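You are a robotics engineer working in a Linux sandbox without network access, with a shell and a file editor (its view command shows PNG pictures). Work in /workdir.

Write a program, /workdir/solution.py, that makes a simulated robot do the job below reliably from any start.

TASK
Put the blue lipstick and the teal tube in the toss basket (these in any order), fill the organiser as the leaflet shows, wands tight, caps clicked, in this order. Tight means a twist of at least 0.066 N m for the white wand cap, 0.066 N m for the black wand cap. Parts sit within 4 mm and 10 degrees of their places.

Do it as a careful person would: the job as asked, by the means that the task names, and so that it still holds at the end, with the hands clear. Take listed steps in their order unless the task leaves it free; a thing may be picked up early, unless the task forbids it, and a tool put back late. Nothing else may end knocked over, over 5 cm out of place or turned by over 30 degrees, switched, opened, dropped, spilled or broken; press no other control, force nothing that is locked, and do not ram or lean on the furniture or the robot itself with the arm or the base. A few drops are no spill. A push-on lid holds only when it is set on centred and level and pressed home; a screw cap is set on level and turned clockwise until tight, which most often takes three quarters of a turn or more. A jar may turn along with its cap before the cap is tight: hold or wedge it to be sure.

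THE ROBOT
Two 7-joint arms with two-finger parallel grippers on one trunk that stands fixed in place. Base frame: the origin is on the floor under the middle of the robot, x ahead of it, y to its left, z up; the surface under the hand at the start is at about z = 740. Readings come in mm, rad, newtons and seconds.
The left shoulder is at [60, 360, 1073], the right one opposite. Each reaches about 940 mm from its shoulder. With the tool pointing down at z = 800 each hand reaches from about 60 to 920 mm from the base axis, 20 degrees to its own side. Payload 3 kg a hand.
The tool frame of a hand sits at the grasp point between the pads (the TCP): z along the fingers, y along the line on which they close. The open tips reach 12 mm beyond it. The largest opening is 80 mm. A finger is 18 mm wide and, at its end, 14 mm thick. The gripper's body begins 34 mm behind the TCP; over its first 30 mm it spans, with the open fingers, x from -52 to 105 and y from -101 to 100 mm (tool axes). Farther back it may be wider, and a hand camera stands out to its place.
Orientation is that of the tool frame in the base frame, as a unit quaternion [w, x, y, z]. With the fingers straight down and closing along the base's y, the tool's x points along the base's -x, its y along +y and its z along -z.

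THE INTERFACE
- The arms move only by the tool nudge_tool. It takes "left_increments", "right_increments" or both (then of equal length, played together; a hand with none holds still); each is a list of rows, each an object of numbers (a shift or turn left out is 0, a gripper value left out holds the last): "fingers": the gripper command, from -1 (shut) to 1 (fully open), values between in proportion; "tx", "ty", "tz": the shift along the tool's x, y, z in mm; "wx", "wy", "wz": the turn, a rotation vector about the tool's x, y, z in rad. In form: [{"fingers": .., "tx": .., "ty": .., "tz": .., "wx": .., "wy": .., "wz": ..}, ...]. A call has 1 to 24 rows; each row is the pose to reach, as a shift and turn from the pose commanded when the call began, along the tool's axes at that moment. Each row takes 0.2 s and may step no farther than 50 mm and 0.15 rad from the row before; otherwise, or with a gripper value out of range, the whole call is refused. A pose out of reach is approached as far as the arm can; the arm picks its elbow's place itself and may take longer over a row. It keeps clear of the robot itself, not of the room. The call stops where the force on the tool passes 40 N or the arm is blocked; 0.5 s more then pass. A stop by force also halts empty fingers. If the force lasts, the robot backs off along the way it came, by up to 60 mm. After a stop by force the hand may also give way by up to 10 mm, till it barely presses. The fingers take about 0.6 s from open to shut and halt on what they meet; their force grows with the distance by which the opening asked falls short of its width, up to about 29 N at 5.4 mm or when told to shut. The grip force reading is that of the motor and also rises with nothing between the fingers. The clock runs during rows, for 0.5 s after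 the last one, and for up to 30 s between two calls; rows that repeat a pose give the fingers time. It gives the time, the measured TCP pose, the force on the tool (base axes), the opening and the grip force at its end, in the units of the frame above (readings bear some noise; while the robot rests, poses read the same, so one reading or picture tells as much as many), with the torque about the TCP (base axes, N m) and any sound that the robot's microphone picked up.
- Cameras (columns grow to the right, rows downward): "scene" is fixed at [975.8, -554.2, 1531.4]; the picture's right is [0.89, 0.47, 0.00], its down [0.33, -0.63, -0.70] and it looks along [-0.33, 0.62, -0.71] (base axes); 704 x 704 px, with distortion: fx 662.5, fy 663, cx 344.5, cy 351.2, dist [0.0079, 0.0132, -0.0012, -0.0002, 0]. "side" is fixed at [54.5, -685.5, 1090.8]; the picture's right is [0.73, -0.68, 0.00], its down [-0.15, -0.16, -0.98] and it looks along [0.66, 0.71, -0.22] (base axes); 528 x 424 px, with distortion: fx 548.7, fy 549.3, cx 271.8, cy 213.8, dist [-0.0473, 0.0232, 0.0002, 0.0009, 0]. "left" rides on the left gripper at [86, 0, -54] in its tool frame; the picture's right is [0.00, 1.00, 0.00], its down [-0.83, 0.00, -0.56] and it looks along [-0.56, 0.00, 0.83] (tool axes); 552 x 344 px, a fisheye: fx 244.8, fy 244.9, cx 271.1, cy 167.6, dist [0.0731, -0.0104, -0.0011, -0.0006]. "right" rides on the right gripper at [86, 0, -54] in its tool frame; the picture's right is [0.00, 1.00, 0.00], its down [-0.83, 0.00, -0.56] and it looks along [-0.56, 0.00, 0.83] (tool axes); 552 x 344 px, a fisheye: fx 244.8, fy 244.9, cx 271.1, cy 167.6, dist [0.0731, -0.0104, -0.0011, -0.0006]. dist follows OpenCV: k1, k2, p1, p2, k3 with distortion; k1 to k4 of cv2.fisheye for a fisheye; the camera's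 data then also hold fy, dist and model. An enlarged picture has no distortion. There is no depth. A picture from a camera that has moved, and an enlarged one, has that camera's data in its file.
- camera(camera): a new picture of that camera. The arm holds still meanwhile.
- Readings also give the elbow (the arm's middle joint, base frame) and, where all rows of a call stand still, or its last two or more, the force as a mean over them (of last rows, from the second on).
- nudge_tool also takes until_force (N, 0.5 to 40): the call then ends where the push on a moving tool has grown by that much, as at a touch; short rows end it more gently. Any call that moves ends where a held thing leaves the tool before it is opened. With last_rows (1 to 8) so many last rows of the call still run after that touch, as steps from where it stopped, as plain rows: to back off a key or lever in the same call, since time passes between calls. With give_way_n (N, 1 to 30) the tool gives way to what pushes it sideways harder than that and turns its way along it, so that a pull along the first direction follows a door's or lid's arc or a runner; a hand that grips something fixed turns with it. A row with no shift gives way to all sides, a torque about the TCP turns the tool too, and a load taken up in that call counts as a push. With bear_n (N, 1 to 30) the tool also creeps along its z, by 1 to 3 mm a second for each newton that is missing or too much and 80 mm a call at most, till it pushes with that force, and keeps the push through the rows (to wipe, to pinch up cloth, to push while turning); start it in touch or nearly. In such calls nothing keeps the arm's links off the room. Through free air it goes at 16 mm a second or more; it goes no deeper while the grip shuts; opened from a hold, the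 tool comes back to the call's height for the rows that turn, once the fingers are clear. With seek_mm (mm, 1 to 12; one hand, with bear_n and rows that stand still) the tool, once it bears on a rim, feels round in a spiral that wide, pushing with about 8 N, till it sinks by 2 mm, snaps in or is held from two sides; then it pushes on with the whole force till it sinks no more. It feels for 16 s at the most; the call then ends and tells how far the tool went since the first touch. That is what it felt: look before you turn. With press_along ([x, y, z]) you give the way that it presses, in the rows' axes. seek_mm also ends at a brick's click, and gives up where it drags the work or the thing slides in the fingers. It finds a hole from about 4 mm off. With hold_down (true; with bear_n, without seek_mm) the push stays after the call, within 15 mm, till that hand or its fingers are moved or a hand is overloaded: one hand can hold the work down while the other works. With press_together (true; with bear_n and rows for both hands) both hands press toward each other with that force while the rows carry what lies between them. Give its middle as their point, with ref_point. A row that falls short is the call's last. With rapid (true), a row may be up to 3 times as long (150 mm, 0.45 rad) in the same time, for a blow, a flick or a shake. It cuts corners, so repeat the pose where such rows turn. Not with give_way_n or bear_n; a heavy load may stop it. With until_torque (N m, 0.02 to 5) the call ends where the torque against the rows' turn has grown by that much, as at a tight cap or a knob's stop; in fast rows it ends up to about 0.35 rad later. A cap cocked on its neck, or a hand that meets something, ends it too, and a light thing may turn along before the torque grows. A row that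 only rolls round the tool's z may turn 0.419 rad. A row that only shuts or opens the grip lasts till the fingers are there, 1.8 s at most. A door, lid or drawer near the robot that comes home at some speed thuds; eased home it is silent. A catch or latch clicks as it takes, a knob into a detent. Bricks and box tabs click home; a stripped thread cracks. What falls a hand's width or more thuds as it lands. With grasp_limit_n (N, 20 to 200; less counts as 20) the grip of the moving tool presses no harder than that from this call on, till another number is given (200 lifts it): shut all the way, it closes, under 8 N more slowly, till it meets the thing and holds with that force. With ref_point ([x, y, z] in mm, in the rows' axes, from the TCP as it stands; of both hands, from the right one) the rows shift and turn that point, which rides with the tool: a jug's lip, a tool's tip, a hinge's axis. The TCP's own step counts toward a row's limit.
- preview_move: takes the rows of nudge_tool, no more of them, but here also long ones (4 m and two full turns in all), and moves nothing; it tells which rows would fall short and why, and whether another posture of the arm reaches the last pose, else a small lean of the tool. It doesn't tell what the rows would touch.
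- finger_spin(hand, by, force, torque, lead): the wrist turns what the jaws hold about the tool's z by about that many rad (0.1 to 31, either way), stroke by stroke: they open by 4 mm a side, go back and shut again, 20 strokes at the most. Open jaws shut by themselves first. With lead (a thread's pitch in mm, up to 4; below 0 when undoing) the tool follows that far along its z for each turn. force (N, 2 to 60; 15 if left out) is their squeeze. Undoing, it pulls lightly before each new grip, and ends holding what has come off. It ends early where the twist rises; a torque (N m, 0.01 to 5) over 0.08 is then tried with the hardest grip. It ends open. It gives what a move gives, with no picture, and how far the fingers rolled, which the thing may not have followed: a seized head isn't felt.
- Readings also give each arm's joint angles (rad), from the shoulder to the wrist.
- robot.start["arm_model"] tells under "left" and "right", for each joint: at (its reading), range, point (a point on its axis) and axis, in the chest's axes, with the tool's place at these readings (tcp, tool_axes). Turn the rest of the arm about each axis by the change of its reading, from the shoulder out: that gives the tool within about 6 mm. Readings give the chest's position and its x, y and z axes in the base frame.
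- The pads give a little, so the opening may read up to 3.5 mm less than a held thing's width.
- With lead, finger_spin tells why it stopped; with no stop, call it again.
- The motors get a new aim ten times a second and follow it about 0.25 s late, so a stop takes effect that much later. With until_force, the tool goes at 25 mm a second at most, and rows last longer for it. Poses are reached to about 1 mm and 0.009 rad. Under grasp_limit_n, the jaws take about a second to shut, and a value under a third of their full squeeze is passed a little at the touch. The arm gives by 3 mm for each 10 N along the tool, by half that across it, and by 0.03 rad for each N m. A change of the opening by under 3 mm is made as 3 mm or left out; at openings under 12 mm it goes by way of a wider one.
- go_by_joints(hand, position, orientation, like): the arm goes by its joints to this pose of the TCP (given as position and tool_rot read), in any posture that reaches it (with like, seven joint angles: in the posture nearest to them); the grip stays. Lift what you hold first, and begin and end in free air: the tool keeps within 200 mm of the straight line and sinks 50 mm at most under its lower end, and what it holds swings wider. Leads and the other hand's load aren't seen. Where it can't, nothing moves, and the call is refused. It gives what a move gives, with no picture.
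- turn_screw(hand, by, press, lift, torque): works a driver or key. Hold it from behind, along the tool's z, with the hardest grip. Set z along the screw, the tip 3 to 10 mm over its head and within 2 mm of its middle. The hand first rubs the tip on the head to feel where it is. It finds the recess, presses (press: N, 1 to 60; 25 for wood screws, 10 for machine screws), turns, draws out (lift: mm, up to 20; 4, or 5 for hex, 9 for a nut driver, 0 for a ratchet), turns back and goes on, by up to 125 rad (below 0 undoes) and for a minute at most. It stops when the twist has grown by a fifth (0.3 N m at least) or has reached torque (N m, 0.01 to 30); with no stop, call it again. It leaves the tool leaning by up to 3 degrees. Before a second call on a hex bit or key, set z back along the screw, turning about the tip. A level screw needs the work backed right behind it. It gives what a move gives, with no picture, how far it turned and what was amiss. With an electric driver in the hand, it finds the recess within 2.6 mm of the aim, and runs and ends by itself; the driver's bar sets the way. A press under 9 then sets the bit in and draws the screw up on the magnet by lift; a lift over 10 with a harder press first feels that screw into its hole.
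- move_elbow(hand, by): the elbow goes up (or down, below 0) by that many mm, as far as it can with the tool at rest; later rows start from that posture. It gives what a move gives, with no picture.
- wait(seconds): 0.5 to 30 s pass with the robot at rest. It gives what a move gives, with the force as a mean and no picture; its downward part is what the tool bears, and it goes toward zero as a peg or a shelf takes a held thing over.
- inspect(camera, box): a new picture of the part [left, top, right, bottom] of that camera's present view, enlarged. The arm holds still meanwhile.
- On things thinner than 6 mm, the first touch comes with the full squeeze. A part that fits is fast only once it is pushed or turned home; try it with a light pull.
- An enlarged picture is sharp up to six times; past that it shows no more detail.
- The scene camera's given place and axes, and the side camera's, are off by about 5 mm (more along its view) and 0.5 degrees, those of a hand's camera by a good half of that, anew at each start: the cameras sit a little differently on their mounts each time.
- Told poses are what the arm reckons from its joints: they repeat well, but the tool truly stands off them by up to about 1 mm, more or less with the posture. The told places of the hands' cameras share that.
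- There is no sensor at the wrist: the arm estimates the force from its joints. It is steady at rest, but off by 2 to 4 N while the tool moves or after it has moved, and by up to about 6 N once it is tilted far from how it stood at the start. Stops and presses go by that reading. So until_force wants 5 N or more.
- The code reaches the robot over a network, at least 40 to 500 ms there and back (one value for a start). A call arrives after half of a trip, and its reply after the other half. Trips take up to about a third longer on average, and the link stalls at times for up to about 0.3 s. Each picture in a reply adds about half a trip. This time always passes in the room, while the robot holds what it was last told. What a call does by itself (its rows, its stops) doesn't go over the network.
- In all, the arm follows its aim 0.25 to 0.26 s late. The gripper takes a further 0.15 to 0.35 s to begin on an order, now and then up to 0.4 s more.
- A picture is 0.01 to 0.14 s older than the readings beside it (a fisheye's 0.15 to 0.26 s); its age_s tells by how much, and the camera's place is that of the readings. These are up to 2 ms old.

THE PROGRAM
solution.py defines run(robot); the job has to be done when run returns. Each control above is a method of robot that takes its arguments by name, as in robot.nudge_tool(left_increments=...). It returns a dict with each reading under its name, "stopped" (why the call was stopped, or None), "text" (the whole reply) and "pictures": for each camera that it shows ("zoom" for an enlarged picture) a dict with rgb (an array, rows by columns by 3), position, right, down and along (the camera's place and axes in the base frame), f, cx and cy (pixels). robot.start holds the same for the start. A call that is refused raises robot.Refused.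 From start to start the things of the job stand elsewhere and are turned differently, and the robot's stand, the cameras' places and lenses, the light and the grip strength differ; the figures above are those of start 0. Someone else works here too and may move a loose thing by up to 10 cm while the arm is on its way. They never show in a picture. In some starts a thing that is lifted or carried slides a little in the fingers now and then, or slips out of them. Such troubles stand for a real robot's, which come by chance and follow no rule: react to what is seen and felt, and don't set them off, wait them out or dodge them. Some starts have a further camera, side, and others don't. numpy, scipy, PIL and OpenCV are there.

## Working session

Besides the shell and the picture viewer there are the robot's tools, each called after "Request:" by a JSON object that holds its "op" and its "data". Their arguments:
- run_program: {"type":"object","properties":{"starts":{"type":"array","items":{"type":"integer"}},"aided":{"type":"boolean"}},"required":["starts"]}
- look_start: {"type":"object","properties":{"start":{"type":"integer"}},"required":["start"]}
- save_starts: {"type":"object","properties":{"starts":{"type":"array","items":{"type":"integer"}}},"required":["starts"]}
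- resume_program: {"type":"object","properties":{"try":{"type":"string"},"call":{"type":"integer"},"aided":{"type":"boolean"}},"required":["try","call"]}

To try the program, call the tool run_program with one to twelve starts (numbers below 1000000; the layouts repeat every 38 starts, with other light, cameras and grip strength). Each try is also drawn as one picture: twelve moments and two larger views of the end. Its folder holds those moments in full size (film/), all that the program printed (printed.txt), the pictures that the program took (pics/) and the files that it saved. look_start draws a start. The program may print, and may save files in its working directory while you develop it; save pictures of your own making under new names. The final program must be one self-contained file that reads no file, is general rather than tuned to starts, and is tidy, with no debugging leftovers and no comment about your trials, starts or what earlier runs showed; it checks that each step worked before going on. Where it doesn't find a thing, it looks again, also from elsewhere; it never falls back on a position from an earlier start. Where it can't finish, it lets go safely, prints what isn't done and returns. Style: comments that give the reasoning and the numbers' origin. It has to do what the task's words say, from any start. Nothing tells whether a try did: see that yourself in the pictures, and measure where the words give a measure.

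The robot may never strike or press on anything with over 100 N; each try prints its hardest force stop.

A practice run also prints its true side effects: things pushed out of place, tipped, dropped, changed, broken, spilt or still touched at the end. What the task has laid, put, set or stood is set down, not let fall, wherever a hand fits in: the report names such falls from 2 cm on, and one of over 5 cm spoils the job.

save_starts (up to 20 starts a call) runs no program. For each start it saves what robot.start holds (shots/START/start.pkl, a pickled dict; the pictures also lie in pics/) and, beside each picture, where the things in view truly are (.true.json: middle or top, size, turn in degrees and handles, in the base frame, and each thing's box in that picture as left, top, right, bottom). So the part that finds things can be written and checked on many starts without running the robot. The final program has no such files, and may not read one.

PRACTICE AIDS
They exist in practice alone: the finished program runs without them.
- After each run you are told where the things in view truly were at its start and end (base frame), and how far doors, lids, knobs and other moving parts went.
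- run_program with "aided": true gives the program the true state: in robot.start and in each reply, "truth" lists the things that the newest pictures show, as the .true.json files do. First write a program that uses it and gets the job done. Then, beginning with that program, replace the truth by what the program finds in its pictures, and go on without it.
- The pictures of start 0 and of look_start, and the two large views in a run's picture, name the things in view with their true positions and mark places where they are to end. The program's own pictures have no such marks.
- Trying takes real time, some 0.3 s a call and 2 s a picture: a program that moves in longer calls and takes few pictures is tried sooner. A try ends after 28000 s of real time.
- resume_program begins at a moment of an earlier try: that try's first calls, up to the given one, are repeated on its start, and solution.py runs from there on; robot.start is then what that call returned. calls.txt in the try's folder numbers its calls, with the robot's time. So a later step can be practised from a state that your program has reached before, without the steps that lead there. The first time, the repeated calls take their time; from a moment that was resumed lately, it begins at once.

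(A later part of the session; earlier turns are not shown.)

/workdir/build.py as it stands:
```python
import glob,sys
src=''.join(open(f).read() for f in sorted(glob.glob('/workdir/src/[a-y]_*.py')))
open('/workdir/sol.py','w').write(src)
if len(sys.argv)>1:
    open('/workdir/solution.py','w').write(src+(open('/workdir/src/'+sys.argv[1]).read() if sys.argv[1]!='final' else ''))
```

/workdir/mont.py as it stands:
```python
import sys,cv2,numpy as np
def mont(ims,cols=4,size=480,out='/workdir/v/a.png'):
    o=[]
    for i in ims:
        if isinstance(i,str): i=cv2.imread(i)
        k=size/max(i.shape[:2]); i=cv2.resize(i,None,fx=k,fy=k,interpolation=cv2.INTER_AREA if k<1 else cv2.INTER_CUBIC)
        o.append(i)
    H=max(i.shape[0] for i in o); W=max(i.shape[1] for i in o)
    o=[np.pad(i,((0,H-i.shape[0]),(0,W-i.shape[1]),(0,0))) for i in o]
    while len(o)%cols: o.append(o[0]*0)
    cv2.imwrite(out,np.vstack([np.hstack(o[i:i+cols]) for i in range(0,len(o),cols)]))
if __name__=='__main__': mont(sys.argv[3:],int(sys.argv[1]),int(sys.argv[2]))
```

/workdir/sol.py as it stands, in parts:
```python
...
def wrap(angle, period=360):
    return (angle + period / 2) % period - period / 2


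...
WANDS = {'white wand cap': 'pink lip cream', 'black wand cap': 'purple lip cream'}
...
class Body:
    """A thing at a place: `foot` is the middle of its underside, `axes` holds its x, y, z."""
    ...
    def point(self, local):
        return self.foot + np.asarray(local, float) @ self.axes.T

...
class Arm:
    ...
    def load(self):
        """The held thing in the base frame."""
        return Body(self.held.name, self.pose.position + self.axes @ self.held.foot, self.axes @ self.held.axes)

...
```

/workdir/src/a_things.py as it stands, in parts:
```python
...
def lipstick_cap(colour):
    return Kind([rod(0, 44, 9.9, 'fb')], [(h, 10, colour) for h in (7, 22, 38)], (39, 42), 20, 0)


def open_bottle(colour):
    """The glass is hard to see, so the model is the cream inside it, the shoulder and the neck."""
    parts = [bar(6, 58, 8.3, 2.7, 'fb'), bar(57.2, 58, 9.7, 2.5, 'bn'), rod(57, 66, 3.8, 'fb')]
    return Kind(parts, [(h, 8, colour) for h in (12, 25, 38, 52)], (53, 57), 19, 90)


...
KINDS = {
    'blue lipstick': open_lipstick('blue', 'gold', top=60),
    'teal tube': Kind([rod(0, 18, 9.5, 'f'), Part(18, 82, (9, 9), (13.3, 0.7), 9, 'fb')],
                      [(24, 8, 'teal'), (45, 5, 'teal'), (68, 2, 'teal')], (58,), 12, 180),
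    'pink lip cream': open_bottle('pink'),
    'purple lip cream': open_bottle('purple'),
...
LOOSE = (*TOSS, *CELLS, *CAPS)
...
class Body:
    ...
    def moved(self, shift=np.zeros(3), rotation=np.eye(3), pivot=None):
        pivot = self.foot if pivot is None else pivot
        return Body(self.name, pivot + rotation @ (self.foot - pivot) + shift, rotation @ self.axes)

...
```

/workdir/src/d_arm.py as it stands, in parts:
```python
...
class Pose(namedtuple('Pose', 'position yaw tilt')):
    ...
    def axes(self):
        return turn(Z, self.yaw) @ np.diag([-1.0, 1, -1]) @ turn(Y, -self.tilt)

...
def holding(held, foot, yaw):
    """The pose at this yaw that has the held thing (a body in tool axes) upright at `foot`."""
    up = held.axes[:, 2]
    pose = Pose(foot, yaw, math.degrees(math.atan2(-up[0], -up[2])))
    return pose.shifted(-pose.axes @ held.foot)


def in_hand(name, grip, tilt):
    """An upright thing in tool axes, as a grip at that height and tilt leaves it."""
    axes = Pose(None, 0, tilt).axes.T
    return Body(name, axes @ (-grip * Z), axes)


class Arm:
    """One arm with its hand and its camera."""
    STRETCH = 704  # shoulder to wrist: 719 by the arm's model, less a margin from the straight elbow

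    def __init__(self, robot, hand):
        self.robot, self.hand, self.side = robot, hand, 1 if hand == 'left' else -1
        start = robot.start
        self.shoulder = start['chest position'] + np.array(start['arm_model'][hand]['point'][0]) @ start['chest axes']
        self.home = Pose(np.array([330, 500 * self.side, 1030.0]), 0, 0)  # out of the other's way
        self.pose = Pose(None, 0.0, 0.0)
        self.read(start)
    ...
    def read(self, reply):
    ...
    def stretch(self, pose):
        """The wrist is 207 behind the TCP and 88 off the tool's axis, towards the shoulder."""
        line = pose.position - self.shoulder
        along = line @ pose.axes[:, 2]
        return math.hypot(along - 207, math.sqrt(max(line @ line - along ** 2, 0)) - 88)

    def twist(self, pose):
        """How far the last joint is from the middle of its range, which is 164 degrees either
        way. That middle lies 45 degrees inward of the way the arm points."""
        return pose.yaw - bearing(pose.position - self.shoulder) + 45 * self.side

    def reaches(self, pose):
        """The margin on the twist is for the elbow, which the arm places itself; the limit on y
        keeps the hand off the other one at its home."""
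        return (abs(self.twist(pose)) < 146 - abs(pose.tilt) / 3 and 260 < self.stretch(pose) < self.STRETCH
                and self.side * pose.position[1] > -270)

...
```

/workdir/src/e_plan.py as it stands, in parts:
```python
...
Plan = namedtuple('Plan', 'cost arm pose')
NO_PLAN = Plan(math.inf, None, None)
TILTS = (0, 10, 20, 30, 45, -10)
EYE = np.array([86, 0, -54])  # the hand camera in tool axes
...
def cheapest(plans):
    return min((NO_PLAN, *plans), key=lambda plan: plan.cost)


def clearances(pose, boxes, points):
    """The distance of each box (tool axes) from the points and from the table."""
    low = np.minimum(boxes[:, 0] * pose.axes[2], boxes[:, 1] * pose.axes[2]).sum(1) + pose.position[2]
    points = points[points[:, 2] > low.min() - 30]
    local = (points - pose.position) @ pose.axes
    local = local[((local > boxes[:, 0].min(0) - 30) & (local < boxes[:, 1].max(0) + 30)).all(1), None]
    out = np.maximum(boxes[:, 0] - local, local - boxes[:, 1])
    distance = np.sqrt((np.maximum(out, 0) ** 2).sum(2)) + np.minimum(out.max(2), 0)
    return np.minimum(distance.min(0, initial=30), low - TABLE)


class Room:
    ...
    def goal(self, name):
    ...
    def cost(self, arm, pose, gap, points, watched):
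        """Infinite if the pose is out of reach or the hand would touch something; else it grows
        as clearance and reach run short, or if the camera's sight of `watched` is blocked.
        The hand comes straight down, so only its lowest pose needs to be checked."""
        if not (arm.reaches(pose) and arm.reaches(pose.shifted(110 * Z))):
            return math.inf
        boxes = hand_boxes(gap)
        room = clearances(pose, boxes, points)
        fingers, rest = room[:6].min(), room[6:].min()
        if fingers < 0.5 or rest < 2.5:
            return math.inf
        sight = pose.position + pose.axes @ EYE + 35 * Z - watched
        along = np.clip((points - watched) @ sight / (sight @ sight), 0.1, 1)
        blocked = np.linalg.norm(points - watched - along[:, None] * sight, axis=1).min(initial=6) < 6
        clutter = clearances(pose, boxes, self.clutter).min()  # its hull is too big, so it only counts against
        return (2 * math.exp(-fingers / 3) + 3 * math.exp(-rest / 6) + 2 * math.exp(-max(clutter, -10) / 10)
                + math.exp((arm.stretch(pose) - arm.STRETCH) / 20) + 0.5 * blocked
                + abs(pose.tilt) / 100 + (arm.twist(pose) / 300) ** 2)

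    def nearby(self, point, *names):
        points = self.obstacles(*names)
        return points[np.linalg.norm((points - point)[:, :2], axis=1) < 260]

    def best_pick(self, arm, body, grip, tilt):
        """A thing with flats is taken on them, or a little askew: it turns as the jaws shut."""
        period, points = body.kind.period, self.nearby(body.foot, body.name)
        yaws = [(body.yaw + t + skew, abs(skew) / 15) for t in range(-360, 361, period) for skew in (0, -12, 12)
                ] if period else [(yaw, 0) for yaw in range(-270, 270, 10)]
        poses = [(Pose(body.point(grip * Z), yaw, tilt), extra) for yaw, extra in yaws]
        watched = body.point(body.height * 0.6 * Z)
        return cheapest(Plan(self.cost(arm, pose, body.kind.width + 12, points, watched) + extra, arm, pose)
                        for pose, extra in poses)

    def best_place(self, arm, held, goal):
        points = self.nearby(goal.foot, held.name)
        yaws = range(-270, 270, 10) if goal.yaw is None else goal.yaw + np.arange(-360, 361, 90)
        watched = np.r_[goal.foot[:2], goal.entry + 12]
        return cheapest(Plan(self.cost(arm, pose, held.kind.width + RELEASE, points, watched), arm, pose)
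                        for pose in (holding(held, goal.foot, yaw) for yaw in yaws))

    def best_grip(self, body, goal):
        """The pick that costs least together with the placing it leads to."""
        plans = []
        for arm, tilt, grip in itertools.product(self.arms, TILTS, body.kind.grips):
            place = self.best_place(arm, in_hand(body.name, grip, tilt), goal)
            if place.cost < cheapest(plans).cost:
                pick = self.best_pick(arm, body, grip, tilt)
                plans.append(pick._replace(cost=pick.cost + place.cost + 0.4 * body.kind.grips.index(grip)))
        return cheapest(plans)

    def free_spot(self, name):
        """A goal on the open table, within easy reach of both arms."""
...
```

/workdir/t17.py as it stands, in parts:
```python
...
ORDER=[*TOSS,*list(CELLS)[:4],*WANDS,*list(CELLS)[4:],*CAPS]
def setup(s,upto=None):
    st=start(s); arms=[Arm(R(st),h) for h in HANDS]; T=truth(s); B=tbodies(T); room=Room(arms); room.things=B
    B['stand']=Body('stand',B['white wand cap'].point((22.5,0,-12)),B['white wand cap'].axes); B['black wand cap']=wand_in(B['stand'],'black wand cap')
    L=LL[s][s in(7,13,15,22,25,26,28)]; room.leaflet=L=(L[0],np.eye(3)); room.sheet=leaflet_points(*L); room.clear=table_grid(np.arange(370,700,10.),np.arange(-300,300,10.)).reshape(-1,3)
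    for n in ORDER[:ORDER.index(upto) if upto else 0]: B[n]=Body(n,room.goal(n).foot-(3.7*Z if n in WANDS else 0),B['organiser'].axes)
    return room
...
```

Request:
{"op": "run_program", "data": {"starts": [0], "aided": true}}

```text
start 0: the program ran to its end; ended at 58 s after 268 calls; force stops 0; side effects: none; picture: runs/015_start0/film.png
truly, at the start (base frame, mm): blue lipstick middle [538.0, 403.0, 770.0], turned 148.0 degrees; toss basket top [708.0, -265.0, 742.0], turned -90.0 degrees; teal tube middle [761.0, 260.0, 781.0], turned -60.0 degrees; marble organiser middle [637.0, 49.0, 755.0], turned -96.0 degrees; gold satin lipstick middle [792.0, 201.0, 774.0], turned -144.0 degrees; black satin lipstick middle [755.0, 411.0, 774.0], turned 113.0 degrees; red satin lipstick middle [540.0, 274.0, 774.0], turned 26.0 degrees; green satin lipstick middle [841.0, 114.0, 778.0], turned 145.0 degrees; pink lip cream middle [813.0, -51.0, 773.0], turned 65.0 degrees; orange lip cream middle [726.0, 46.0, 789.0], turned -82.0 degrees; purple lip cream middle [836.0, -271.0, 773.0], turned 130.0 degrees; brown lip cream middle [750.0, -133.0, 789.0], turned -84.0 degrees; gold lipstick cap middle [543.0, 73.0, 762.0], turned -74.0 degrees; black lipstick cap middle [908.0, 314.0, 762.0], turned 101.0 degrees; red lipstick cap middle [756.0, 323.0, 762.0], turned -19.0 degrees; white wand cap middle [799.0, -142.0, 795.0], turned -87.0 degrees
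truly, at the end (base frame, mm): blue lipstick middle [538.0, 403.0, 770.0], turned 148.0 degrees; toss basket top [708.0, -265.0, 742.0], turned -90.0 degrees; teal tube middle [761.0, 260.0, 781.0], turned -60.0 degrees; marble organiser middle [637.0, 49.0, 755.0], turned -96.0 degrees; gold satin lipstick middle [792.0, 201.0, 774.0], turned -144.0 degrees; black satin lipstick middle [755.0, 411.0, 774.0], turned 113.0 degrees; red satin lipstick middle [540.0, 274.0, 774.0], turned 26.0 degrees; green satin lipstick middle [841.0, 114.0, 778.0], turned 145.0 degrees; pink lip cream middle [813.0, -51.0, 773.0], turned 65.0 degrees; orange lip cream middle [726.0, 46.0, 789.0], turned -82.0 degrees; purple lip cream middle [836.0, -271.0, 773.0], turned 130.0 degrees; brown lip cream middle [750.0, -133.0, 789.0], turned -84.0 degrees; gold lipstick cap middle [543.0, 73.0, 762.0], turned -74.0 degrees; black lipstick cap middle [908.0, 314.0, 762.0], turned 101.0 degrees; red lipstick cap middle [756.0, 323.0, 762.0], turned -19.0 degrees; white wand cap middle [799.0, -142.0, 795.0], turned -87.0 degrees
left twist 125/-30 125/20 126/20 126/10 127/-20 128/-45 129/-45 129/-45 129/-10 130/45 130/-20 130/-30 130/-60 131/45 131/0 132/-45 132/-45 133/-30 135/-10 135/30 135/-10 136/-60 136/-30 136/10 136/-30 138/-30 138/-20 139/-45 140/-10 140/-45 142/-45 142/10 142/-10 143/30 145/-60 145/-10 146/45 146/-20 147/45 147/-20 148/-60 148/45 149/10 149/45 149/10 150/-20 150/-60 152/-60 152/-10 152/-10 153/-60 154/20 154/30 155/-60 155/0 155/45 156/-20 157/-60 157/10 159/10 159/-20 159/0 160/-10 160/-30 160/10 161/30 161/-10 161/45 162/-45 162/45 163/-10 164/-45 164/-30 164/-45 164/-45 165/-10 166/-30 167/-30 167/-45X710 167/20 167/-45 168/45 168/-60X653 168/0 168/-45 169/20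 169/-20 169/30 170/-30 170/-10 170/-45 170/20 171/-45 172/10 172/0 172/0 172/0 172/30 173/0 173/0 174/-45 175/-10 175/-30 175/-30 175/20 177/-10 177/-45 178/-60X696 179/-45X669 181/30 181/30 182/45 182/10 182/45 183/-45X632 183/10 185/-10X683 185/30 186/-20X710 188/-10 188/-30 189/10 190/-20 190/0 191/-60X480 191/10 192/0X680 192/10X700 193/-60X683 194/-45X692
right twist 126/0 128/-20 128/-30 129/-20 129/30 130/0 130/0 130/-10 130/0 131/10 131/0 132/45 132/0 135/0 135/-45 135/-20 136/-30 136/45 137/10 137/45 137/20 137/10 138/-45 138/-30 140/10 140/-30 140/-45 140/10 140/-45 140/45 141/30 141/-20 142/-45 142/30 142/-20 143/-45 144/45 144/10 145/0 145/0 145/-20 146/-45 146/20 147/10 147/30 147/45 147/-60 148/-60 148/0 148/0 150/20 151/-60 151/-60 152/30 152/30 154/-20 156/30 156/10 156/20 156/-45 157/10 159/-30 159/-30 160/-10 161/-10 161/-45 161/10 162/0 162/30 162/0 163/-60X683 163/-30 165/20 166/-20 166/30 167/0 167/10 167/-45 168/-60X662 168/0 169/10 169/-30 170/20 170/0 170/0 171/-45X709 171/30 172/-45 172/-20 173/20 174/-45 174/-60 175/45 175/10 178/-10 178/45 178/-45X694 179/-30 179/-60X561 179/-20 179/20 180/-45 180/30 180/10 180/-10 180/30 180/-20 181/0 181/-45X699 182/30 182/-45X709 183/45 183/45 184/-60X709 185/-30X656 185/-45X693 185/-20X690 186/-10 186/10 187/-10 187/-10 187/-60X645 187/-45X668 187/30 189/-20X672 190/-60 190/-45X656 191/-10 192/-60X687 192/-10X675
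```

```bash
cd /workdir && export OMP_NUM_THREADS=1 && python - <<'EOF'
s=open('src/d_arm.py').read()
s=s.replace("STRETCH = 704  # shoulder to wrist: 719 by the arm's model, less a margin from the straight elbow","STRETCH = 712  # shoulder to wrist: 719 by the arm's model, less a margin from the straight elbow")
s=s.replace('''        """The margin on the twist is for the elbow, which the arm places itself; the limit on y
        keeps the hand off the other one at its home."""
        return (abs(self.twist(pose)) < 146 - abs(pose.tilt) / 3 and 260 < self.stretch(pose) < self.STRETCH
                and self.side * pose.position[1] > -270)''','''        """The limit on y keeps the hand off the other one at its home."""
        return abs(self.twist(pose)) < 158 and 260 < self.stretch(pose) < self.STRETCH and self.side * pose.position[1] > -270''')
open('src/d_arm.py','w').write(s)
s=open('src/e_plan.py').read()
s=s.replace("TILTS = (0, 10, 20, 30, 45, -10)","TILTS = (0, 10, 20, -10, 30, -20, 45, -30, -45, 60, -60)")
s=s.replace("+ math.exp((arm.stretch(pose) - arm.STRETCH) / 20) + 0.5 * blocked\n                + abs(pose.tilt) / 100 + (arm.twist(pose) / 300) ** 2)",
"+ 1.5 * math.exp((arm.stretch(pose) - arm.STRETCH) / 20) + 0.5 * blocked\n                + abs(pose.tilt) / 100 + (arm.twist(pose) / 180) ** 4)")
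a=s.index("    def best_pick("); b=s.index("    def best_place(")
s=s[:a]+'''    def best_pick(self, arm, body, grip, tilt):
        """A thing with flats is best taken on them. Up to 25 degrees askew it turns as the jaws
        shut; the tube is round enough to be taken from any side."""
        period, points, plans = body.kind.period, self.nearby(body.foot, body.name), []
        for t in range(-360, 361, 10) if period != 90 else np.arange(-360, 361, 11.25):
            skew = abs(wrap(t, period)) if period else 0
            if skew < 25 or period == 180:
                pose = Pose(body.point(grip * Z), body.yaw + t, tilt)
                cost = self.cost(arm, pose, opening(body, pose), points, body.point(0.6 * body.height * Z))
                plans.append(Plan(cost + min(2.5, (skew / 15) ** 2), arm, pose))
        return cheapest(plans)

'''+s[b:]
s=s.replace('''        plans = []
        for arm, tilt, grip in itertools.product(self.arms, TILTS, body.kind.grips):
            place = self.best_place(arm, in_hand(body.name, grip, tilt), goal)
            if place.cost < cheapest(plans).cost:
                pick = self.best_pick(arm, body, grip, tilt)
                plans.append(pick._replace(cost=pick.cost + place.cost + 0.4 * body.kind.grips.index(grip)))
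        return cheapest(plans)''','''        best = NO_PLAN
        for tilt, grip, arm in itertools.product(TILTS, body.kind.grips, self.arms):
            if tilt < -20 and goal.base not in (None, 'basket'):
                continue  # the thing would hide its own foot and the hole from the camera
            cost = 0.4 * body.kind.grips.index(grip)
            if cost + abs(tilt) / 50 < best.cost:
                cost += self.best_place(arm, in_hand(body.name, grip, tilt), goal).cost
            if cost + abs(tilt) / 50 < best.cost:
                pick = self.best_pick(arm, body, grip, tilt)
                best = cheapest([best, pick._replace(cost=pick.cost + cost)])
        return best''')
s=s.replace('''def clearances(''','''def opening(body, pose):
    """The gap that clears the thing by 5 mm a side."""
    return np.ptp(body.skin @ pose.axes[:, 1]) + 10


def clearances(''')
open('src/e_plan.py','w').write(s)
EOF
cat > t15.py <<'EOF'
from t17 import *
for s in map(int,sys.argv[1:]):
    room=setup(s); B=room.things; out='%2d|'%s; t0=time.time(); f=lambda q:'%s%d:%.1f'%(q.arm.hand[0],q.pose.tilt,q.cost) if q.arm else 'FAIL'
    for n in ORDER:
        g=room.goal(n)
        if n in B:
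            p=room.best_grip(B[n],g)
            if p.cost>3.5:
                tag=f(p) if p.arm else ''
                if n not in WANDS:
                    sp=room.free_spot(n); p1=room.best_grip(B[n],sp); p2=room.best_grip(Body(n,sp.foot),g); tag+='>'+f(p1)+'+'+f(p2)
                    if p1.cost>3:
                        r0=setup(s); tag+=' early '+f(r0.best_grip(r0.things[n],sp))
                    elif p2.cost<3: tag=None
                if tag is not None: out+=' [%s %s]'%(n,tag)
        B[n]=Body(n,g.foot-(3.7*Z if n in WANDS else 0),B['organiser'].axes)
    print(out,round(time.time()-t0),flush=True)
EOF
python build.py && (python t15.py $(seq 0 18) > o1.txt & python t15.py $(seq 19 37) > o2.txt; wait; cat o1.txt o2.txt)
```

```text
 0| [pink lip cream r-20:4.0>r-20:3.9+l0:0.3 early r-20:3.9] 16
 1| 12
 2| 14
 3| 13
 4| 12
 5| [purple lip cream r-10:5.1>r10:4.0+l30:1.0 early r10:1.6] 11
 6| 12
 7| [purple lip cream >FAIL+l0:2.2 early FAIL] [green lipstick l10:4.3>l0:0.4+l10:4.3] 9
 8| [black cap >FAIL+l0:1.4 early FAIL] 10
 9| 15
10| 12
11| 14
12| 12
13| 12
14| 13
15| 9
16| [pink lip cream >FAIL+l20:1.4 early FAIL] [white wand cap l45:4.8] [gold lipstick >l0:0.2+FAIL] 7
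17| 13
18| 11
19| 13
20| 10
21| 13
22| [gold cap >FAIL+l0:0.7 early FAIL] 16
23| [teal tube l30:3.9>l10:3.1+r0:0.3 early l10:3.1] 13
24| 14
25| 12
26| 13
27| 13
28| [gold lipstick >l0:0.2+FAIL] [black lipstick >l0:0.2+FAIL] [red lipstick >l0:0.2+FAIL] [green lipstick l20:3.7>l0:0.2+l20:3.7] [gold cap r20:4.1>l0:0.3+r20:4.1] [black cap >l10:0.7+FAIL] [red cap l20:6.2>l0:0.3+l20:6.2] 8
29| [white wand cap l45:3.8] [gold lipstick >FAIL+l-20:0.9 early l-30:1.6] 11
30| 14
31| 12
32| 10
33| [purple lip cream >r20:3.8+l-10:1.6 early r20:3.8] 13
34| [purple lip cream >FAIL+l0:1.9 early FAIL] 14
35| 13
36| [purple lip cream >r0:4.1+l0:2.2 early r0:4.1] [red cap >FAIL+r0:1.4 early l10:1.0] 20
37| 14
```

```bash
cd /workdir && export OMP_NUM_THREADS=1 && python - <<'EOF'
s=open('src/e_plan.py').read()
s=s.replace("TILTS = (0, 10, 20, -10, 30, -20, 45, -30, -45, 60, -60)","TILTS = (0, 10, -10, 20, -20, 25, -25, 30, -30, 35, -35, 40, -40, 47, -47)")
s=s.replace("def best_pick(self, arm, body, grip, tilt):","def best_pick(self, arm, body, grip, tilt, short):")
s=s.replace("pose = Pose(body.point(grip * Z), body.yaw + t, tilt)","pose = holding(held, body.foot, body.yaw + t)")
s=s.replace("def best_pick(self, arm, body, grip, tilt, short):","def best_pick(self, arm, body, held):")
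s=s.replace("for tilt, grip, arm in itertools.product(TILTS, body.kind.grips, self.arms):","for short, grip, tilt, arm in itertools.product((0, 7), body.kind.grips, TILTS, self.arms):")
s=s.replace("""            cost = 0.4 * body.kind.grips.index(grip)
""","""            held = in_hand(body.name, grip, tilt, short * math.sin(math.radians(tilt)) ** 1 / 0.7)
            cost = 0.3 * body.kind.grips.index(grip) ** 2 + short / 7
""")
s=s.replace("self.best_place(arm, in_hand(body.name, grip, tilt), goal)","self.best_place(arm, held, goal)").replace("self.best_pick(arm, body, grip, tilt)","self.best_pick(arm, body, held)")
s=s.replace("""            held = in_hand(body.name, grip, tilt, short * math.sin(math.radians(tilt)) ** 1 / 0.7)
""","""            held = in_hand(body.name, grip, tilt, short * tilt / 45)
""")
open('src/e_plan.py','w').write(s)
s=open('src/d_arm.py').read()
s=s.replace('''def in_hand(name, grip, tilt):
    """An upright thing in tool axes, as a grip at that height and tilt leaves it."""
    axes = Pose(None, 0, tilt).axes.T
    return Body(name, axes @ (-grip * Z), axes)''','''def in_hand(name, grip, tilt, ahead=0.0):
    """An upright thing in tool axes, as a grip at that height and tilt leaves it. The pads reach
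    past the TCP, so a tilted hand can also take a thing whose axis is a little `ahead` of it."""
    axes = Pose(None, 0, tilt).axes.T
    return Body(name, axes @ (ahead * X - grip * Z), axes)''')
open('src/d_arm.py','w').write(s)
s=open('src/a_things.py').read()
s=s.replace("(53, 57), 19, 90","(53, 57, 62), 19, 90").replace("(39, 42), 20, 0","(39, 43, 48), 20, 0")
open('src/a_things.py','w').write(s)
EOF
python build.py && (python t15.py 0 5 7 8 16 > o1.txt & python t15.py 22 23 29 33 34 36 > o2.txt; wait; cat o1.txt o2.txt)
cat > t18.py <<'EOF'
from t17 import *
for s in (5,7,16,28,32,20):
  for sh in (0,25,45):
    room=setup(s); B=room.things; B['organiser']=B['organiser'].moved(-sh*X); out='%d %d:'%(s,sh)
    for n in LOOSE: B.pop(n,None)
    for n in ORDER[2:]:
        g=room.goal(n); p=cheapest(room.best_place(a,in_hand(n,gr,t),g) for a in room.arms for gr in KINDS[n].grips[:2] for t in TILTS if t>=-20)
        out+=' %s%d:%.1f'%(p.arm.hand[0],p.pose.tilt,p.cost) if p.arm else ' FAIL'
        B[n]=Body(n,g.foot-(3.7*Z if n in WANDS else 0),B['organiser'].axes)
    print(out)
EOF
python t18.py
```

```text
 0| [pink lip cream r-19:4.0>r-19:3.9+l0:0.3 early r-19:3.9] 34
 5| [purple lip cream r9:4.9>r9:3.9+l25:1.1 early r9:1.6] 24
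 7| [purple lip cream >FAIL+l0:2.1 early FAIL] [green lipstick l9:4.2>l0:0.4+l9:4.2] 20
 8| [black cap >r34:5.0+l0:1.2 early FAIL] 23
16| [pink lip cream l34:4.5>l-34:3.5+l19:1.4 early l-34:3.5] [white wand cap l40:4.5] [gold lipstick l46:4.5>l0:0.2+l46:4.5] 18
22| [gold cap r46:8.2>r-46:4.3+l0:0.7 early FAIL] 35
23| [teal tube l25:3.9>l9:3.1+r0:0.3 early l9:3.1] 24
29| [white wand cap l46:3.8] [gold lipstick >FAIL+l-19:0.9 early l-34:1.5] 22
33| [purple lip cream >r19:3.7+l-9:1.6 early r19:3.7] 25
34| [purple lip cream >FAIL+l0:1.8 early FAIL] 27
36| [purple lip cream r0:6.1>r0:4.0+l0:2.1 early r0:4.0] [red cap l0:4.0>l0:3.5+r0:1.2 early l9:1.0] 50
5 0: l29:0.7 l19:0.4 l29:0.5 l0:0.2 l25:0.7 l9:0.3 l29:1.5 l40:1.1 l40:0.9 l9:0.4 l29:1.0 l19:1.2 l0:0.9
5 25: l25:0.5 l9:0.3 r29:0.5 l0:0.1 l19:0.5 l0:0.2 l29:0.6 l40:1.0 l40:0.9 l9:0.4 l25:0.8 l0:1.0 l0:0.8
5 45: l19:0.4 l9:0.3 r29:0.5 l0:0.1 l9:0.4 l0:0.2 l29:0.5 l40:1.0 l40:0.9 l9:0.4 l19:0.7 l0:0.9 l0:0.8
7 0: l0:0.1 l0:0.2 l0:1.7 l-19:0.8 l0:0.1 l9:0.3 l-19:0.4 l0:1.7 l0:2.7 l9:3.6 l0:0.5 l0:0.9 l0:1.7
7 25: l0:0.1 l0:0.1 l0:1.4 l9:0.4 l0:0.1 l9:0.3 l-19:0.4 l-19:1.3 l0:2.0 l9:1.9 l0:0.5 l0:0.8 l0:1.1
7 45: l0:0.1 l0:0.1 l-9:1.2 l9:0.3 l0:0.1 l0:0.2 l-19:0.3 l-19:1.1 l-19:1.5 l0:1.3 l0:0.5 l0:0.8 l0:0.9
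16 0: l29:0.7 l19:0.4 l29:0.5 l0:0.2 l25:0.7 l9:0.3 l40:1.5 l46:1.2 l40:0.8 l9:0.4 l29:1.5 l25:1.4 l0:0.9
16 25: l25:0.5 l9:0.3 l29:0.5 l0:0.1 l19:0.5 l0:0.2 l34:0.9 l46:1.2 l40:0.8 l9:0.4 l29:1.0 l0:1.1 l0:0.8
16 45: l19:0.4 l9:0.3 l29:0.5 l0:0.1 l19:0.4 l0:0.2 l34:0.7 l40:1.1 l40:0.8 l9:0.4 l25:0.8 l0:0.9 l0:0.8
28 0: r19:0.5 r25:0.5 l40:1.1 l19:0.4 r19:0.5 l19:0.6 FAIL FAIL FAIL l19:2.9 r19:3.2 FAIL l19:5.1
28 25: r19:0.4 r19:0.4 l34:0.7 l9:0.3 r9:0.3 l9:0.4 r9:3.0 FAIL FAIL l9:2.1 r9:1.8 FAIL l9:2.9
28 45: r9:0.3 r9:0.4 l34:0.6 l0:0.3 r9:0.3 l9:0.3 r0:2.4 r9:4.0 l9:3.5 l9:1.6 r9:1.3 r9:2.1 l9:2.2
32 0: l0:0.2 l0:0.2 l29:0.6 l0:0.2 l0:0.2 l0:0.2 l0:1.2 l0:2.1 l0:2.0 l0:1.1 l0:0.8 l0:1.2 l0:1.2
32 25: l0:0.1 l0:0.1 l29:0.5 l0:0.1 l0:0.1 l0:0.1 l0:0.9 l0:1.8 l0:1.7 l0:0.8 l0:0.6 l0:0.9 l0:0.9
32 45: l0:0.1 l0:0.1 l29:0.5 l0:0.1 l0:0.1 l0:0.1 l-9:0.7 l0:1.7 l0:1.6 l0:0.7 l0:0.5 l0:0.9 l0:0.9
20 0: l0:0.2 l0:0.2 l29:0.5 l0:0.1 l0:0.2 l0:0.1 l0:1.4 l0:1.8 l0:1.7 l0:0.8 l0:0.9 l0:1.1 l0:1.0
20 25: l0:0.1 l0:0.1 l29:0.5 l0:0.1 l0:0.1 l0:0.1 l0:1.0 l0:1.5 l0:1.5 l0:0.7 l0:0.6 l0:0.9 l0:0.9
20 45: l0:0.1 l0:0.1 l29:0.5 l0:0.1 l0:0.1 l0:0.1 l-9:0.9 l0:1.5 l0:1.5 l-9:0.6 l0:0.5 l0:0.8 l0:0.8
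```

```bash
cd /workdir && cat src/e_plan.py | sed -n 1,200p | grep -n "def \|TILTS" ; grep -n "skin()" -r src off.py t*.py | head
```

```text
9:TILTS = (0, 10, -10, 20, -20, 25, -25, 30, -30, 35, -35, 40, -40, 47, -47)
15:def cheapest(plans):
19:def opening(body, pose):
24:def clearances(pose, boxes, points):
38:    def __init__(self, arms):
44:    def others(self, *names):
47:    def obstacles(self, *names):
50:    def goal(self, name):
63:    def cost(self, arm, pose, gap, points, watched):
82:    def nearby(self, point, *names):
86:    def best_pick(self, arm, body, held):
98:    def best_place(self, arm, held, goal):
105:    def best_grip(self, body, goal):
108:        for short, grip, tilt, arm in itertools.product((0, 7), body.kind.grips, TILTS, self.arms):
120:    def free_spot(self, name):
130:    def way(self, arm, goal):
src/z_collect.py:27:            go(a,P(c[0],c[1],z,bearing(d)+dy)); keep('calib',a,a.zoom(O.skin(),6))
t13.py:15:    for p in np.vstack([leaflet_points(*L)]+[b.skin() for b in K]): cv2.circle(im,px(p),1,(0,0,0),-1)
t5.py:26:    for p in np.vstack([leaflet_points(*L)]+[b.skin() for b in K+[b for q,b in R.values()]]): cv2.circle(im,px(p),1,(0,0,0),-1)
```

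```bash
cd /workdir && ls runs/010_start4 runs/012_start4 runs/009_start4 && grep -h -i -E "stop|heard|snap" runs/0{05,06,07,08,09,10,12}_*/log.txt | sed -E 's/.* t [0-9.]+ //' | sed -E 's/[-0-9.]+/#/g' | sort | uniq -c | sort -rn | head -20; python - <<'EOF'
import json,glob
f=sorted(glob.glob('/workdir/shots/0/pics/*scene.true.json'))[0]
for t in json.load(open(f))['things'][:5]: print(t)
EOF
```

```text
runs/009_start4:
calls.txt
film
film.png
log.txt
pics
printed.txt
solution.py

runs/010_start4:
calls.txt
film
film.png
log.txt
pics
printed.txt
solution.py

runs/012_start4:
calls.txt
film
film.png
log.txt
pics
printed.txt
solution.py
      3 ["stopped in row # (left hand): the force on the tool changed by as much as was asked; the commanded pose now lies on the row's line, as far along as the tool got"]
      1 stopped in row # (right hand): the force on the tool changed by as much as was asked; the commanded pose now lies on the row's line, as far along as the tool got
      1 ['heard: snap']
      1 ["stopped in row # (right hand): the force on the tool changed by as much as was asked; the commanded pose now lies on the row's line, as far along as the tool got"]
{'name': 'blue lipstick', 'centre': [538.0, 403.0, 770.0], 'size': [20.0, 20.0, 60.0], 'yaw': 148.0, 'tilt': 0, 'foot_top_z': [740.0, 800.0], 'box': [371, 228, 382, 258]}
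{'name': 'toss basket', 'top': [708.0, -265.0, 742.0], 'size': [108.0, 61.0], 'yaw': -90.0}
{'name': 'teal tube', 'centre': [761.0, 260.0, 781.0], 'size': [27.0, 19.0, 82.0], 'yaw': -60.0, 'tilt': 0, 'foot_top_z': [740.0, 822.0], 'box': [451, 296, 463, 340]}
{'name': 'marble organiser', 'centre': [637.0, 49.0, 755.0], 'size': [180.0, 100.0, 30.0], 'yaw': -96.0, 'tilt': 0, 'foot_top_z': [740.0, 770.0], 'box': [273, 336, 391, 444]}
{'name': 'gold satin lipstick', 'centre': [792.0, 201.0, 774.0], 'size': [20.0, 20.0, 68.0], 'yaw': -144.0, 'tilt': 0, 'foot_top_z': [740.0, 808.0], 'box': [455, 335, 470, 368]}grep: runs/005_*/log.txt: No such file or directory
grep: runs/006_*/log.txt: No such file or directory
grep: runs/007_*/log.txt: No such file or directory
grep: runs/008_*/log.txt: No such file or directory
```

```bash
cd /workdir && for r in 009 010 012; do echo "== $r"; sed -n '/^def run/,$p' runs/${r}_start4/solution.py | cut -c1-260; done; cut -c1-210 runs/010_start4/log.txt | tail -32
```

```text
== 009
def run(robot):
    b=Bot(robot); h='right'
    def tr():
        log([(t['name'],t['centre'],t['yaw'],t['tilt'],t['foot_top_z']) for t in b.last['truth'] if t['name'] in('pink lip cream','marble organiser','white wand cap')])
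    c=np.array([698.1,77])
    b.go(h,[*c,836],step=5,until_force=6); tr()
    log(b.last['text'])
    p,R=b.cmd[h]
    # turn back first, light press
    for i in range(14):
        p,R=b.cmd[h]
        b.go(h,p,R@Rz(0.3),astep=.1,bear_n=4); tr()
        log([v for k,v in b.last.items() if 'allow' in k])
        if b.last["right joints allow a turn about the tool's z of"][0]<0.35: break
    robot.inspect(camera='left',box=[230,60,322,152])
    r=b.call('finger_spin',hand=h,by=6.0,force=20,torque=0.08,lead=2)
    log(r['text']); tr()
    robot.inspect(camera='left',box=[230,60,322,152])
== 010
def run(robot):
    b=Bot(robot); h='right'
    def tr():
        log('    ',[(t['centre'],t['yaw'],t['tilt']) for t in b.last['truth'] if t['name'] in('pink lip cream','marble organiser','white wand cap')],b.last['right_joint angles'][6])
    p,R=b.cmd[h]
    b.go(h,p+[0,0,30])
    b.go(h,R=R@Rz(-math.pi))
    b.go(h,p)
    b.go(h,fingers=-1,hold=3,grasp_limit_n=200); tr()
    for i in range(22):
        p,R=b.cmd[h]
        b.go(h,p,R@Rz(0.15),astep=.05,hold=2); tr()
        if b.last['stopped']: break
    robot.inspect(camera='left',box=[230,60,322,152])
== 012
def run(robot):
    b=Bot(robot); h='left'
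    T={t['name']:t for t in robot.start['truth']}
    def st():
        for i in range(3):
            b.call('wait',seconds=0.5); pm,Rm=b.pose(h); p,R=b.cmd[h]
            log('     wait',(pm-p).round(1),(Ro.from_matrix(Rm@R.T).as_rotvec()*1000).round(1),b.last['left_mean force'])
    def tr(*n): log('    ',[(t['centre'],t['yaw'],t['tilt'],t['foot_top_z']) for t in b.last['truth'] if t['name'] in n])
    b.go('right',[400,-450,1000])
    b.go(h,[600,300,950],ori(60)); st()
    b.go(h,[650,200,900],ori(-20),hold=2); st()
    b.go(h,[650.7,200,900],hold=2); st()
    o=T['marble organiser']; M=Rz(math.radians(o['yaw'])); c=(np.array(o['centre'])+M@[-60,-20,0])[:2]
    n='gold satin lipstick'; xy=T[n]['centre'][:2]
    b.go(h,[*xy,880],ori(0),fingers=-0.2)
    b.go(h,[*xy,794],step=20,hold=2)
    b.go(h,fingers=-1,hold=1,grasp_limit_n=20); tr(n)
    b.zoom(h,np.array([*xy,780]),90)
    b.go(h,[*xy,900],step=25)
    b.go(h,[*c,900],ori(o['yaw']+90))
    b.go(h,[*c,830],step=20,hold=2); tr(n)
    b.zoom(h,np.array([*c,790]),80)
    b.go(h,[*c,800],step=5,until_force=6); tr(n)
    b.go(h,fingers=-0.45,hold=1)
    b.go(h,[*c,900],step=25); tr(n)
    m='gold lipstick cap'; xy=T[m]['centre'][:2]
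    b.go(h,[*xy,880],ori(0),fingers=-0.2)
    b.go(h,[*xy,778],step=20,hold=2)
    b.go(h,fingers=-1,hold=1,grasp_limit_n=200); tr(m)
    b.go(h,[*xy,900],step=25)
    b.go(h,[*c,900],ori(o['yaw']+90))
    b.go(h,[*c,862],step=20,hold=2); tr(n,m)
    b.zoom(h,np.array([*c,820]),80)
    b.go(h,[*c,812],step=5,until_force=6); tr(n,m)
    b.go(h,[*c,812],step=2,until_force=10); tr(n,m)
    b.go(h,[*c,810],step=2,until_force=20); tr(n,m)
    b.go(h,fingers=-0.35,hold=1)
    b.go(h,[*c,900],step=25); tr(n,m)
    b.zoom(h,np.array([*c,800]),60)
right -> [697.6  76.6 841.3] err [-0.1  0.5  0.1] [ 0.8 -2.2  3.9] F [0.1, 1.1, 1.2] [0.0, 0.05, 0.01] gap 18.6 39.3 t 91.7 []
     [([668.0, 19.0, 755.0], -94.0, 0), ([698.0, 77.0, 783.0], 160.0, 1), ([698.0, 77.0, 806.0], 154.0, 1)] -0.415
right -> [697.6  76.6 841.3] err [-0.2  0.7  0.1] [-0.  -5.2  8.7] F [0.4, 0.8, 0.4] [-0.13, -0.04, -0.14] gap 18.6 40.2 t 93.4 []
     [([668.0, 19.0, 755.0], -94.0, 0), ([698.0, 77.0, 783.0], 160.0, 1), ([698.0, 77.0, 806.0], 145.0, 1)] -0.278
right -> [697.6  76.6 841.3] err [-0.3  0.7  0. ] [-0.3 -5.5  2.1] F [1.8, 2.6, 1.7] [0.13, -0.11, -0.13] gap 18.6 39.9 t 95.2 []
     [([668.0, 19.0, 755.0], -94.0, 0), ([698.0, 77.0, 783.0], 160.0, 1), ([698.0, 77.0, 806.0], 137.0, 1)] -0.133
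right -> [697.6  76.6 841.3] err [0.2 0.7 0. ] [-1.1 -3.8  1.9] F [1.8, 3.6, 1.0] [-0.1, 0.02, 0.01] gap 18.6 40.0 t 97.1 []
     [([668.0, 19.0, 755.0], -94.0, 0), ([698.0, 77.0, 783.0], 160.0, 1), ([698.0, 77.0, 806.0], 128.0, 1)] 0.007
right -> [697.6  76.6 841.3] err [-0.1  0.8 -0.1] [-2.7 -6.5  7.7] F [1.1, 3.0, 1.1] [0.0, -0.28, -0.07] gap 18.4 39.4 t 99.0 []
     [([668.0, 19.0, 755.0], -94.0, 0), ([698.0, 77.0, 783.0], 160.0, 1), ([698.0, 77.0, 806.0], 120.0, 1)] 0.143
right -> [697.6  76.6 841.3] err [ 0.2  0.6 -0.1] [-1.3 -4.2  4.3] F [2.0, 3.3, -1.3] [0.02, -0.05, -0.02] gap 18.4 39.9 t 100.9 []
     [([668.0, 19.0, 755.0], -94.0, 0), ([698.0, 77.0, 783.0], 160.0, 1), ([698.0, 77.0, 806.0], 111.0, 1)] 0.284
right -> [697.6  76.6 841.3] err [ 0.   0.5 -0.2] [ 0.7 -6.2  2.6] F [0.8, 1.7, 0.5] [0.21, -0.27, -0.04] gap 18.4 39.7 t 102.7 []
     [([668.0, 19.0, 755.0], -94.0, 0), ([698.0, 77.0, 783.0], 160.0, 1), ([698.0, 77.0, 806.0], 102.0, 1)] 0.426
right -> [697.6  76.6 841.3] err [ 0.1  0.6 -0.1] [-1.6 -6.5  4.3] F [1.8, 2.2, 0.4] [0.1, -0.08, -0.15] gap 18.4 39.9 t 104.6 []
     [([668.0, 19.0, 755.0], -94.0, 0), ([698.0, 77.0, 783.0], 159.0, 1), ([698.0, 77.0, 806.0], 93.0, 1)] 0.565
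right -> [697.6  76.6 841.3] err [ 0.1  0.5 -0.1] [ 0.1 -6.8  4.3] F [3.7, 1.4, 1.7] [0.16, -0.01, -0.11] gap 18.4 39.8 t 106.4 []
     [([668.0, 19.0, 755.0], -94.0, 0), ([698.0, 77.0, 783.0], 159.0, 1), ([698.0, 77.0, 806.0], 85.0, 1)] 0.705
right -> [697.6  76.6 841.3] err [-0.1  0.4 -0.2] [ 1.6 -9.3  7.8] F [1.7, 2.3, 0.5] [-0.13, -0.11, 0.0] gap 18.4 40.3 t 108.3 []
     [([668.0, 19.0, 755.0], -94.0, 0), ([698.0, 77.0, 783.0], 158.0, 1), ([698.0, 77.0, 806.0], 76.0, 1)] 0.843
right -> [697.6  76.6 841.3] err [ 0.2  0.2 -0.2] [ 1.8 -5.7  7.8] F [2.9, 2.2, 1.0] [-0.04, -0.08, 0.07] gap 18.4 40.4 t 110.2 []
     [([668.0, 19.0, 755.0], -94.0, 0), ([698.0, 77.0, 783.0], 158.0, 1), ([698.0, 77.0, 806.0], 68.0, 1)] 0.979
right -> [697.6  76.6 841.3] err [ 0.2 -1.2 -0.3] [-6.1 -4.  20. ] F [0.1, -2.2, 0.8] [-0.07, 0.13, 0.52] gap 18.6 39.8 t 112.0 []
     [([663.0, 20.0, 755.0], -99.0, 0), ([698.0, 75.0, 783.0], 151.0, 1), ([698.0, 75.0, 805.0], 60.0, 1)] 1.112
right -> [697.6  76.6 841.3] err [ 0.3 -2.2 -0.2] [-9.3 -0.6 21.3] F [0.8, -3.9, 1.2] [-0.3, -0.07, 0.42] gap 18.6 40.2 t 113.9 []
     [([656.0, 24.0, 755.0], -107.0, 0), ([698.0, 74.0, 783.0], 143.0, 1), ([698.0, 74.0, 805.0], 52.0, 1)] 1.25
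right -> [697.6  76.6 841.3] err [ 0.1 -3.1 -0.3] [-10.9   0.7  16.8] F [1.4, -6.0, 2.4] [-0.19, 0.14, 0.47] gap 18.6 39.8 t 115.8 []
     [([648.0, 30.0, 755.0], -116.0, 0), ([698.0, 73.0, 783.0], 134.0, 1), ([698.0, 73.0, 805.0], 44.0, 1)] 1.393
right -> [697.6  76.6 841.3] err [-0.8 -3.2 -0.2] [-8.1 -2.4 20.1] F [-0.2, -5.7, 1.4] [-0.25, 0.19, 0.63] gap 18.6 39.8 t 117.6 []
     [([642.0, 37.0, 755.0], -124.0, 0), ([697.0, 73.0, 783.0], 126.0, 1), ([697.0, 73.0, 805.0], 35.0, 1)] 1.529
right -> [697.6  76.6 841.3] err [-0.7 -3.  -0.2] [-10.4   1.7  15. ] F [-0.2, -4.7, 0.3] [-0.14, 0.17, 0.58] gap 18.6 40.7 t 119.5 []
     [([637.0, 46.0, 755.0], -133.0, 0), ([697.0, 73.0, 783.0], 117.0, 1), ([697.0, 73.0, 805.0], 27.0, 1)] 1.674
```

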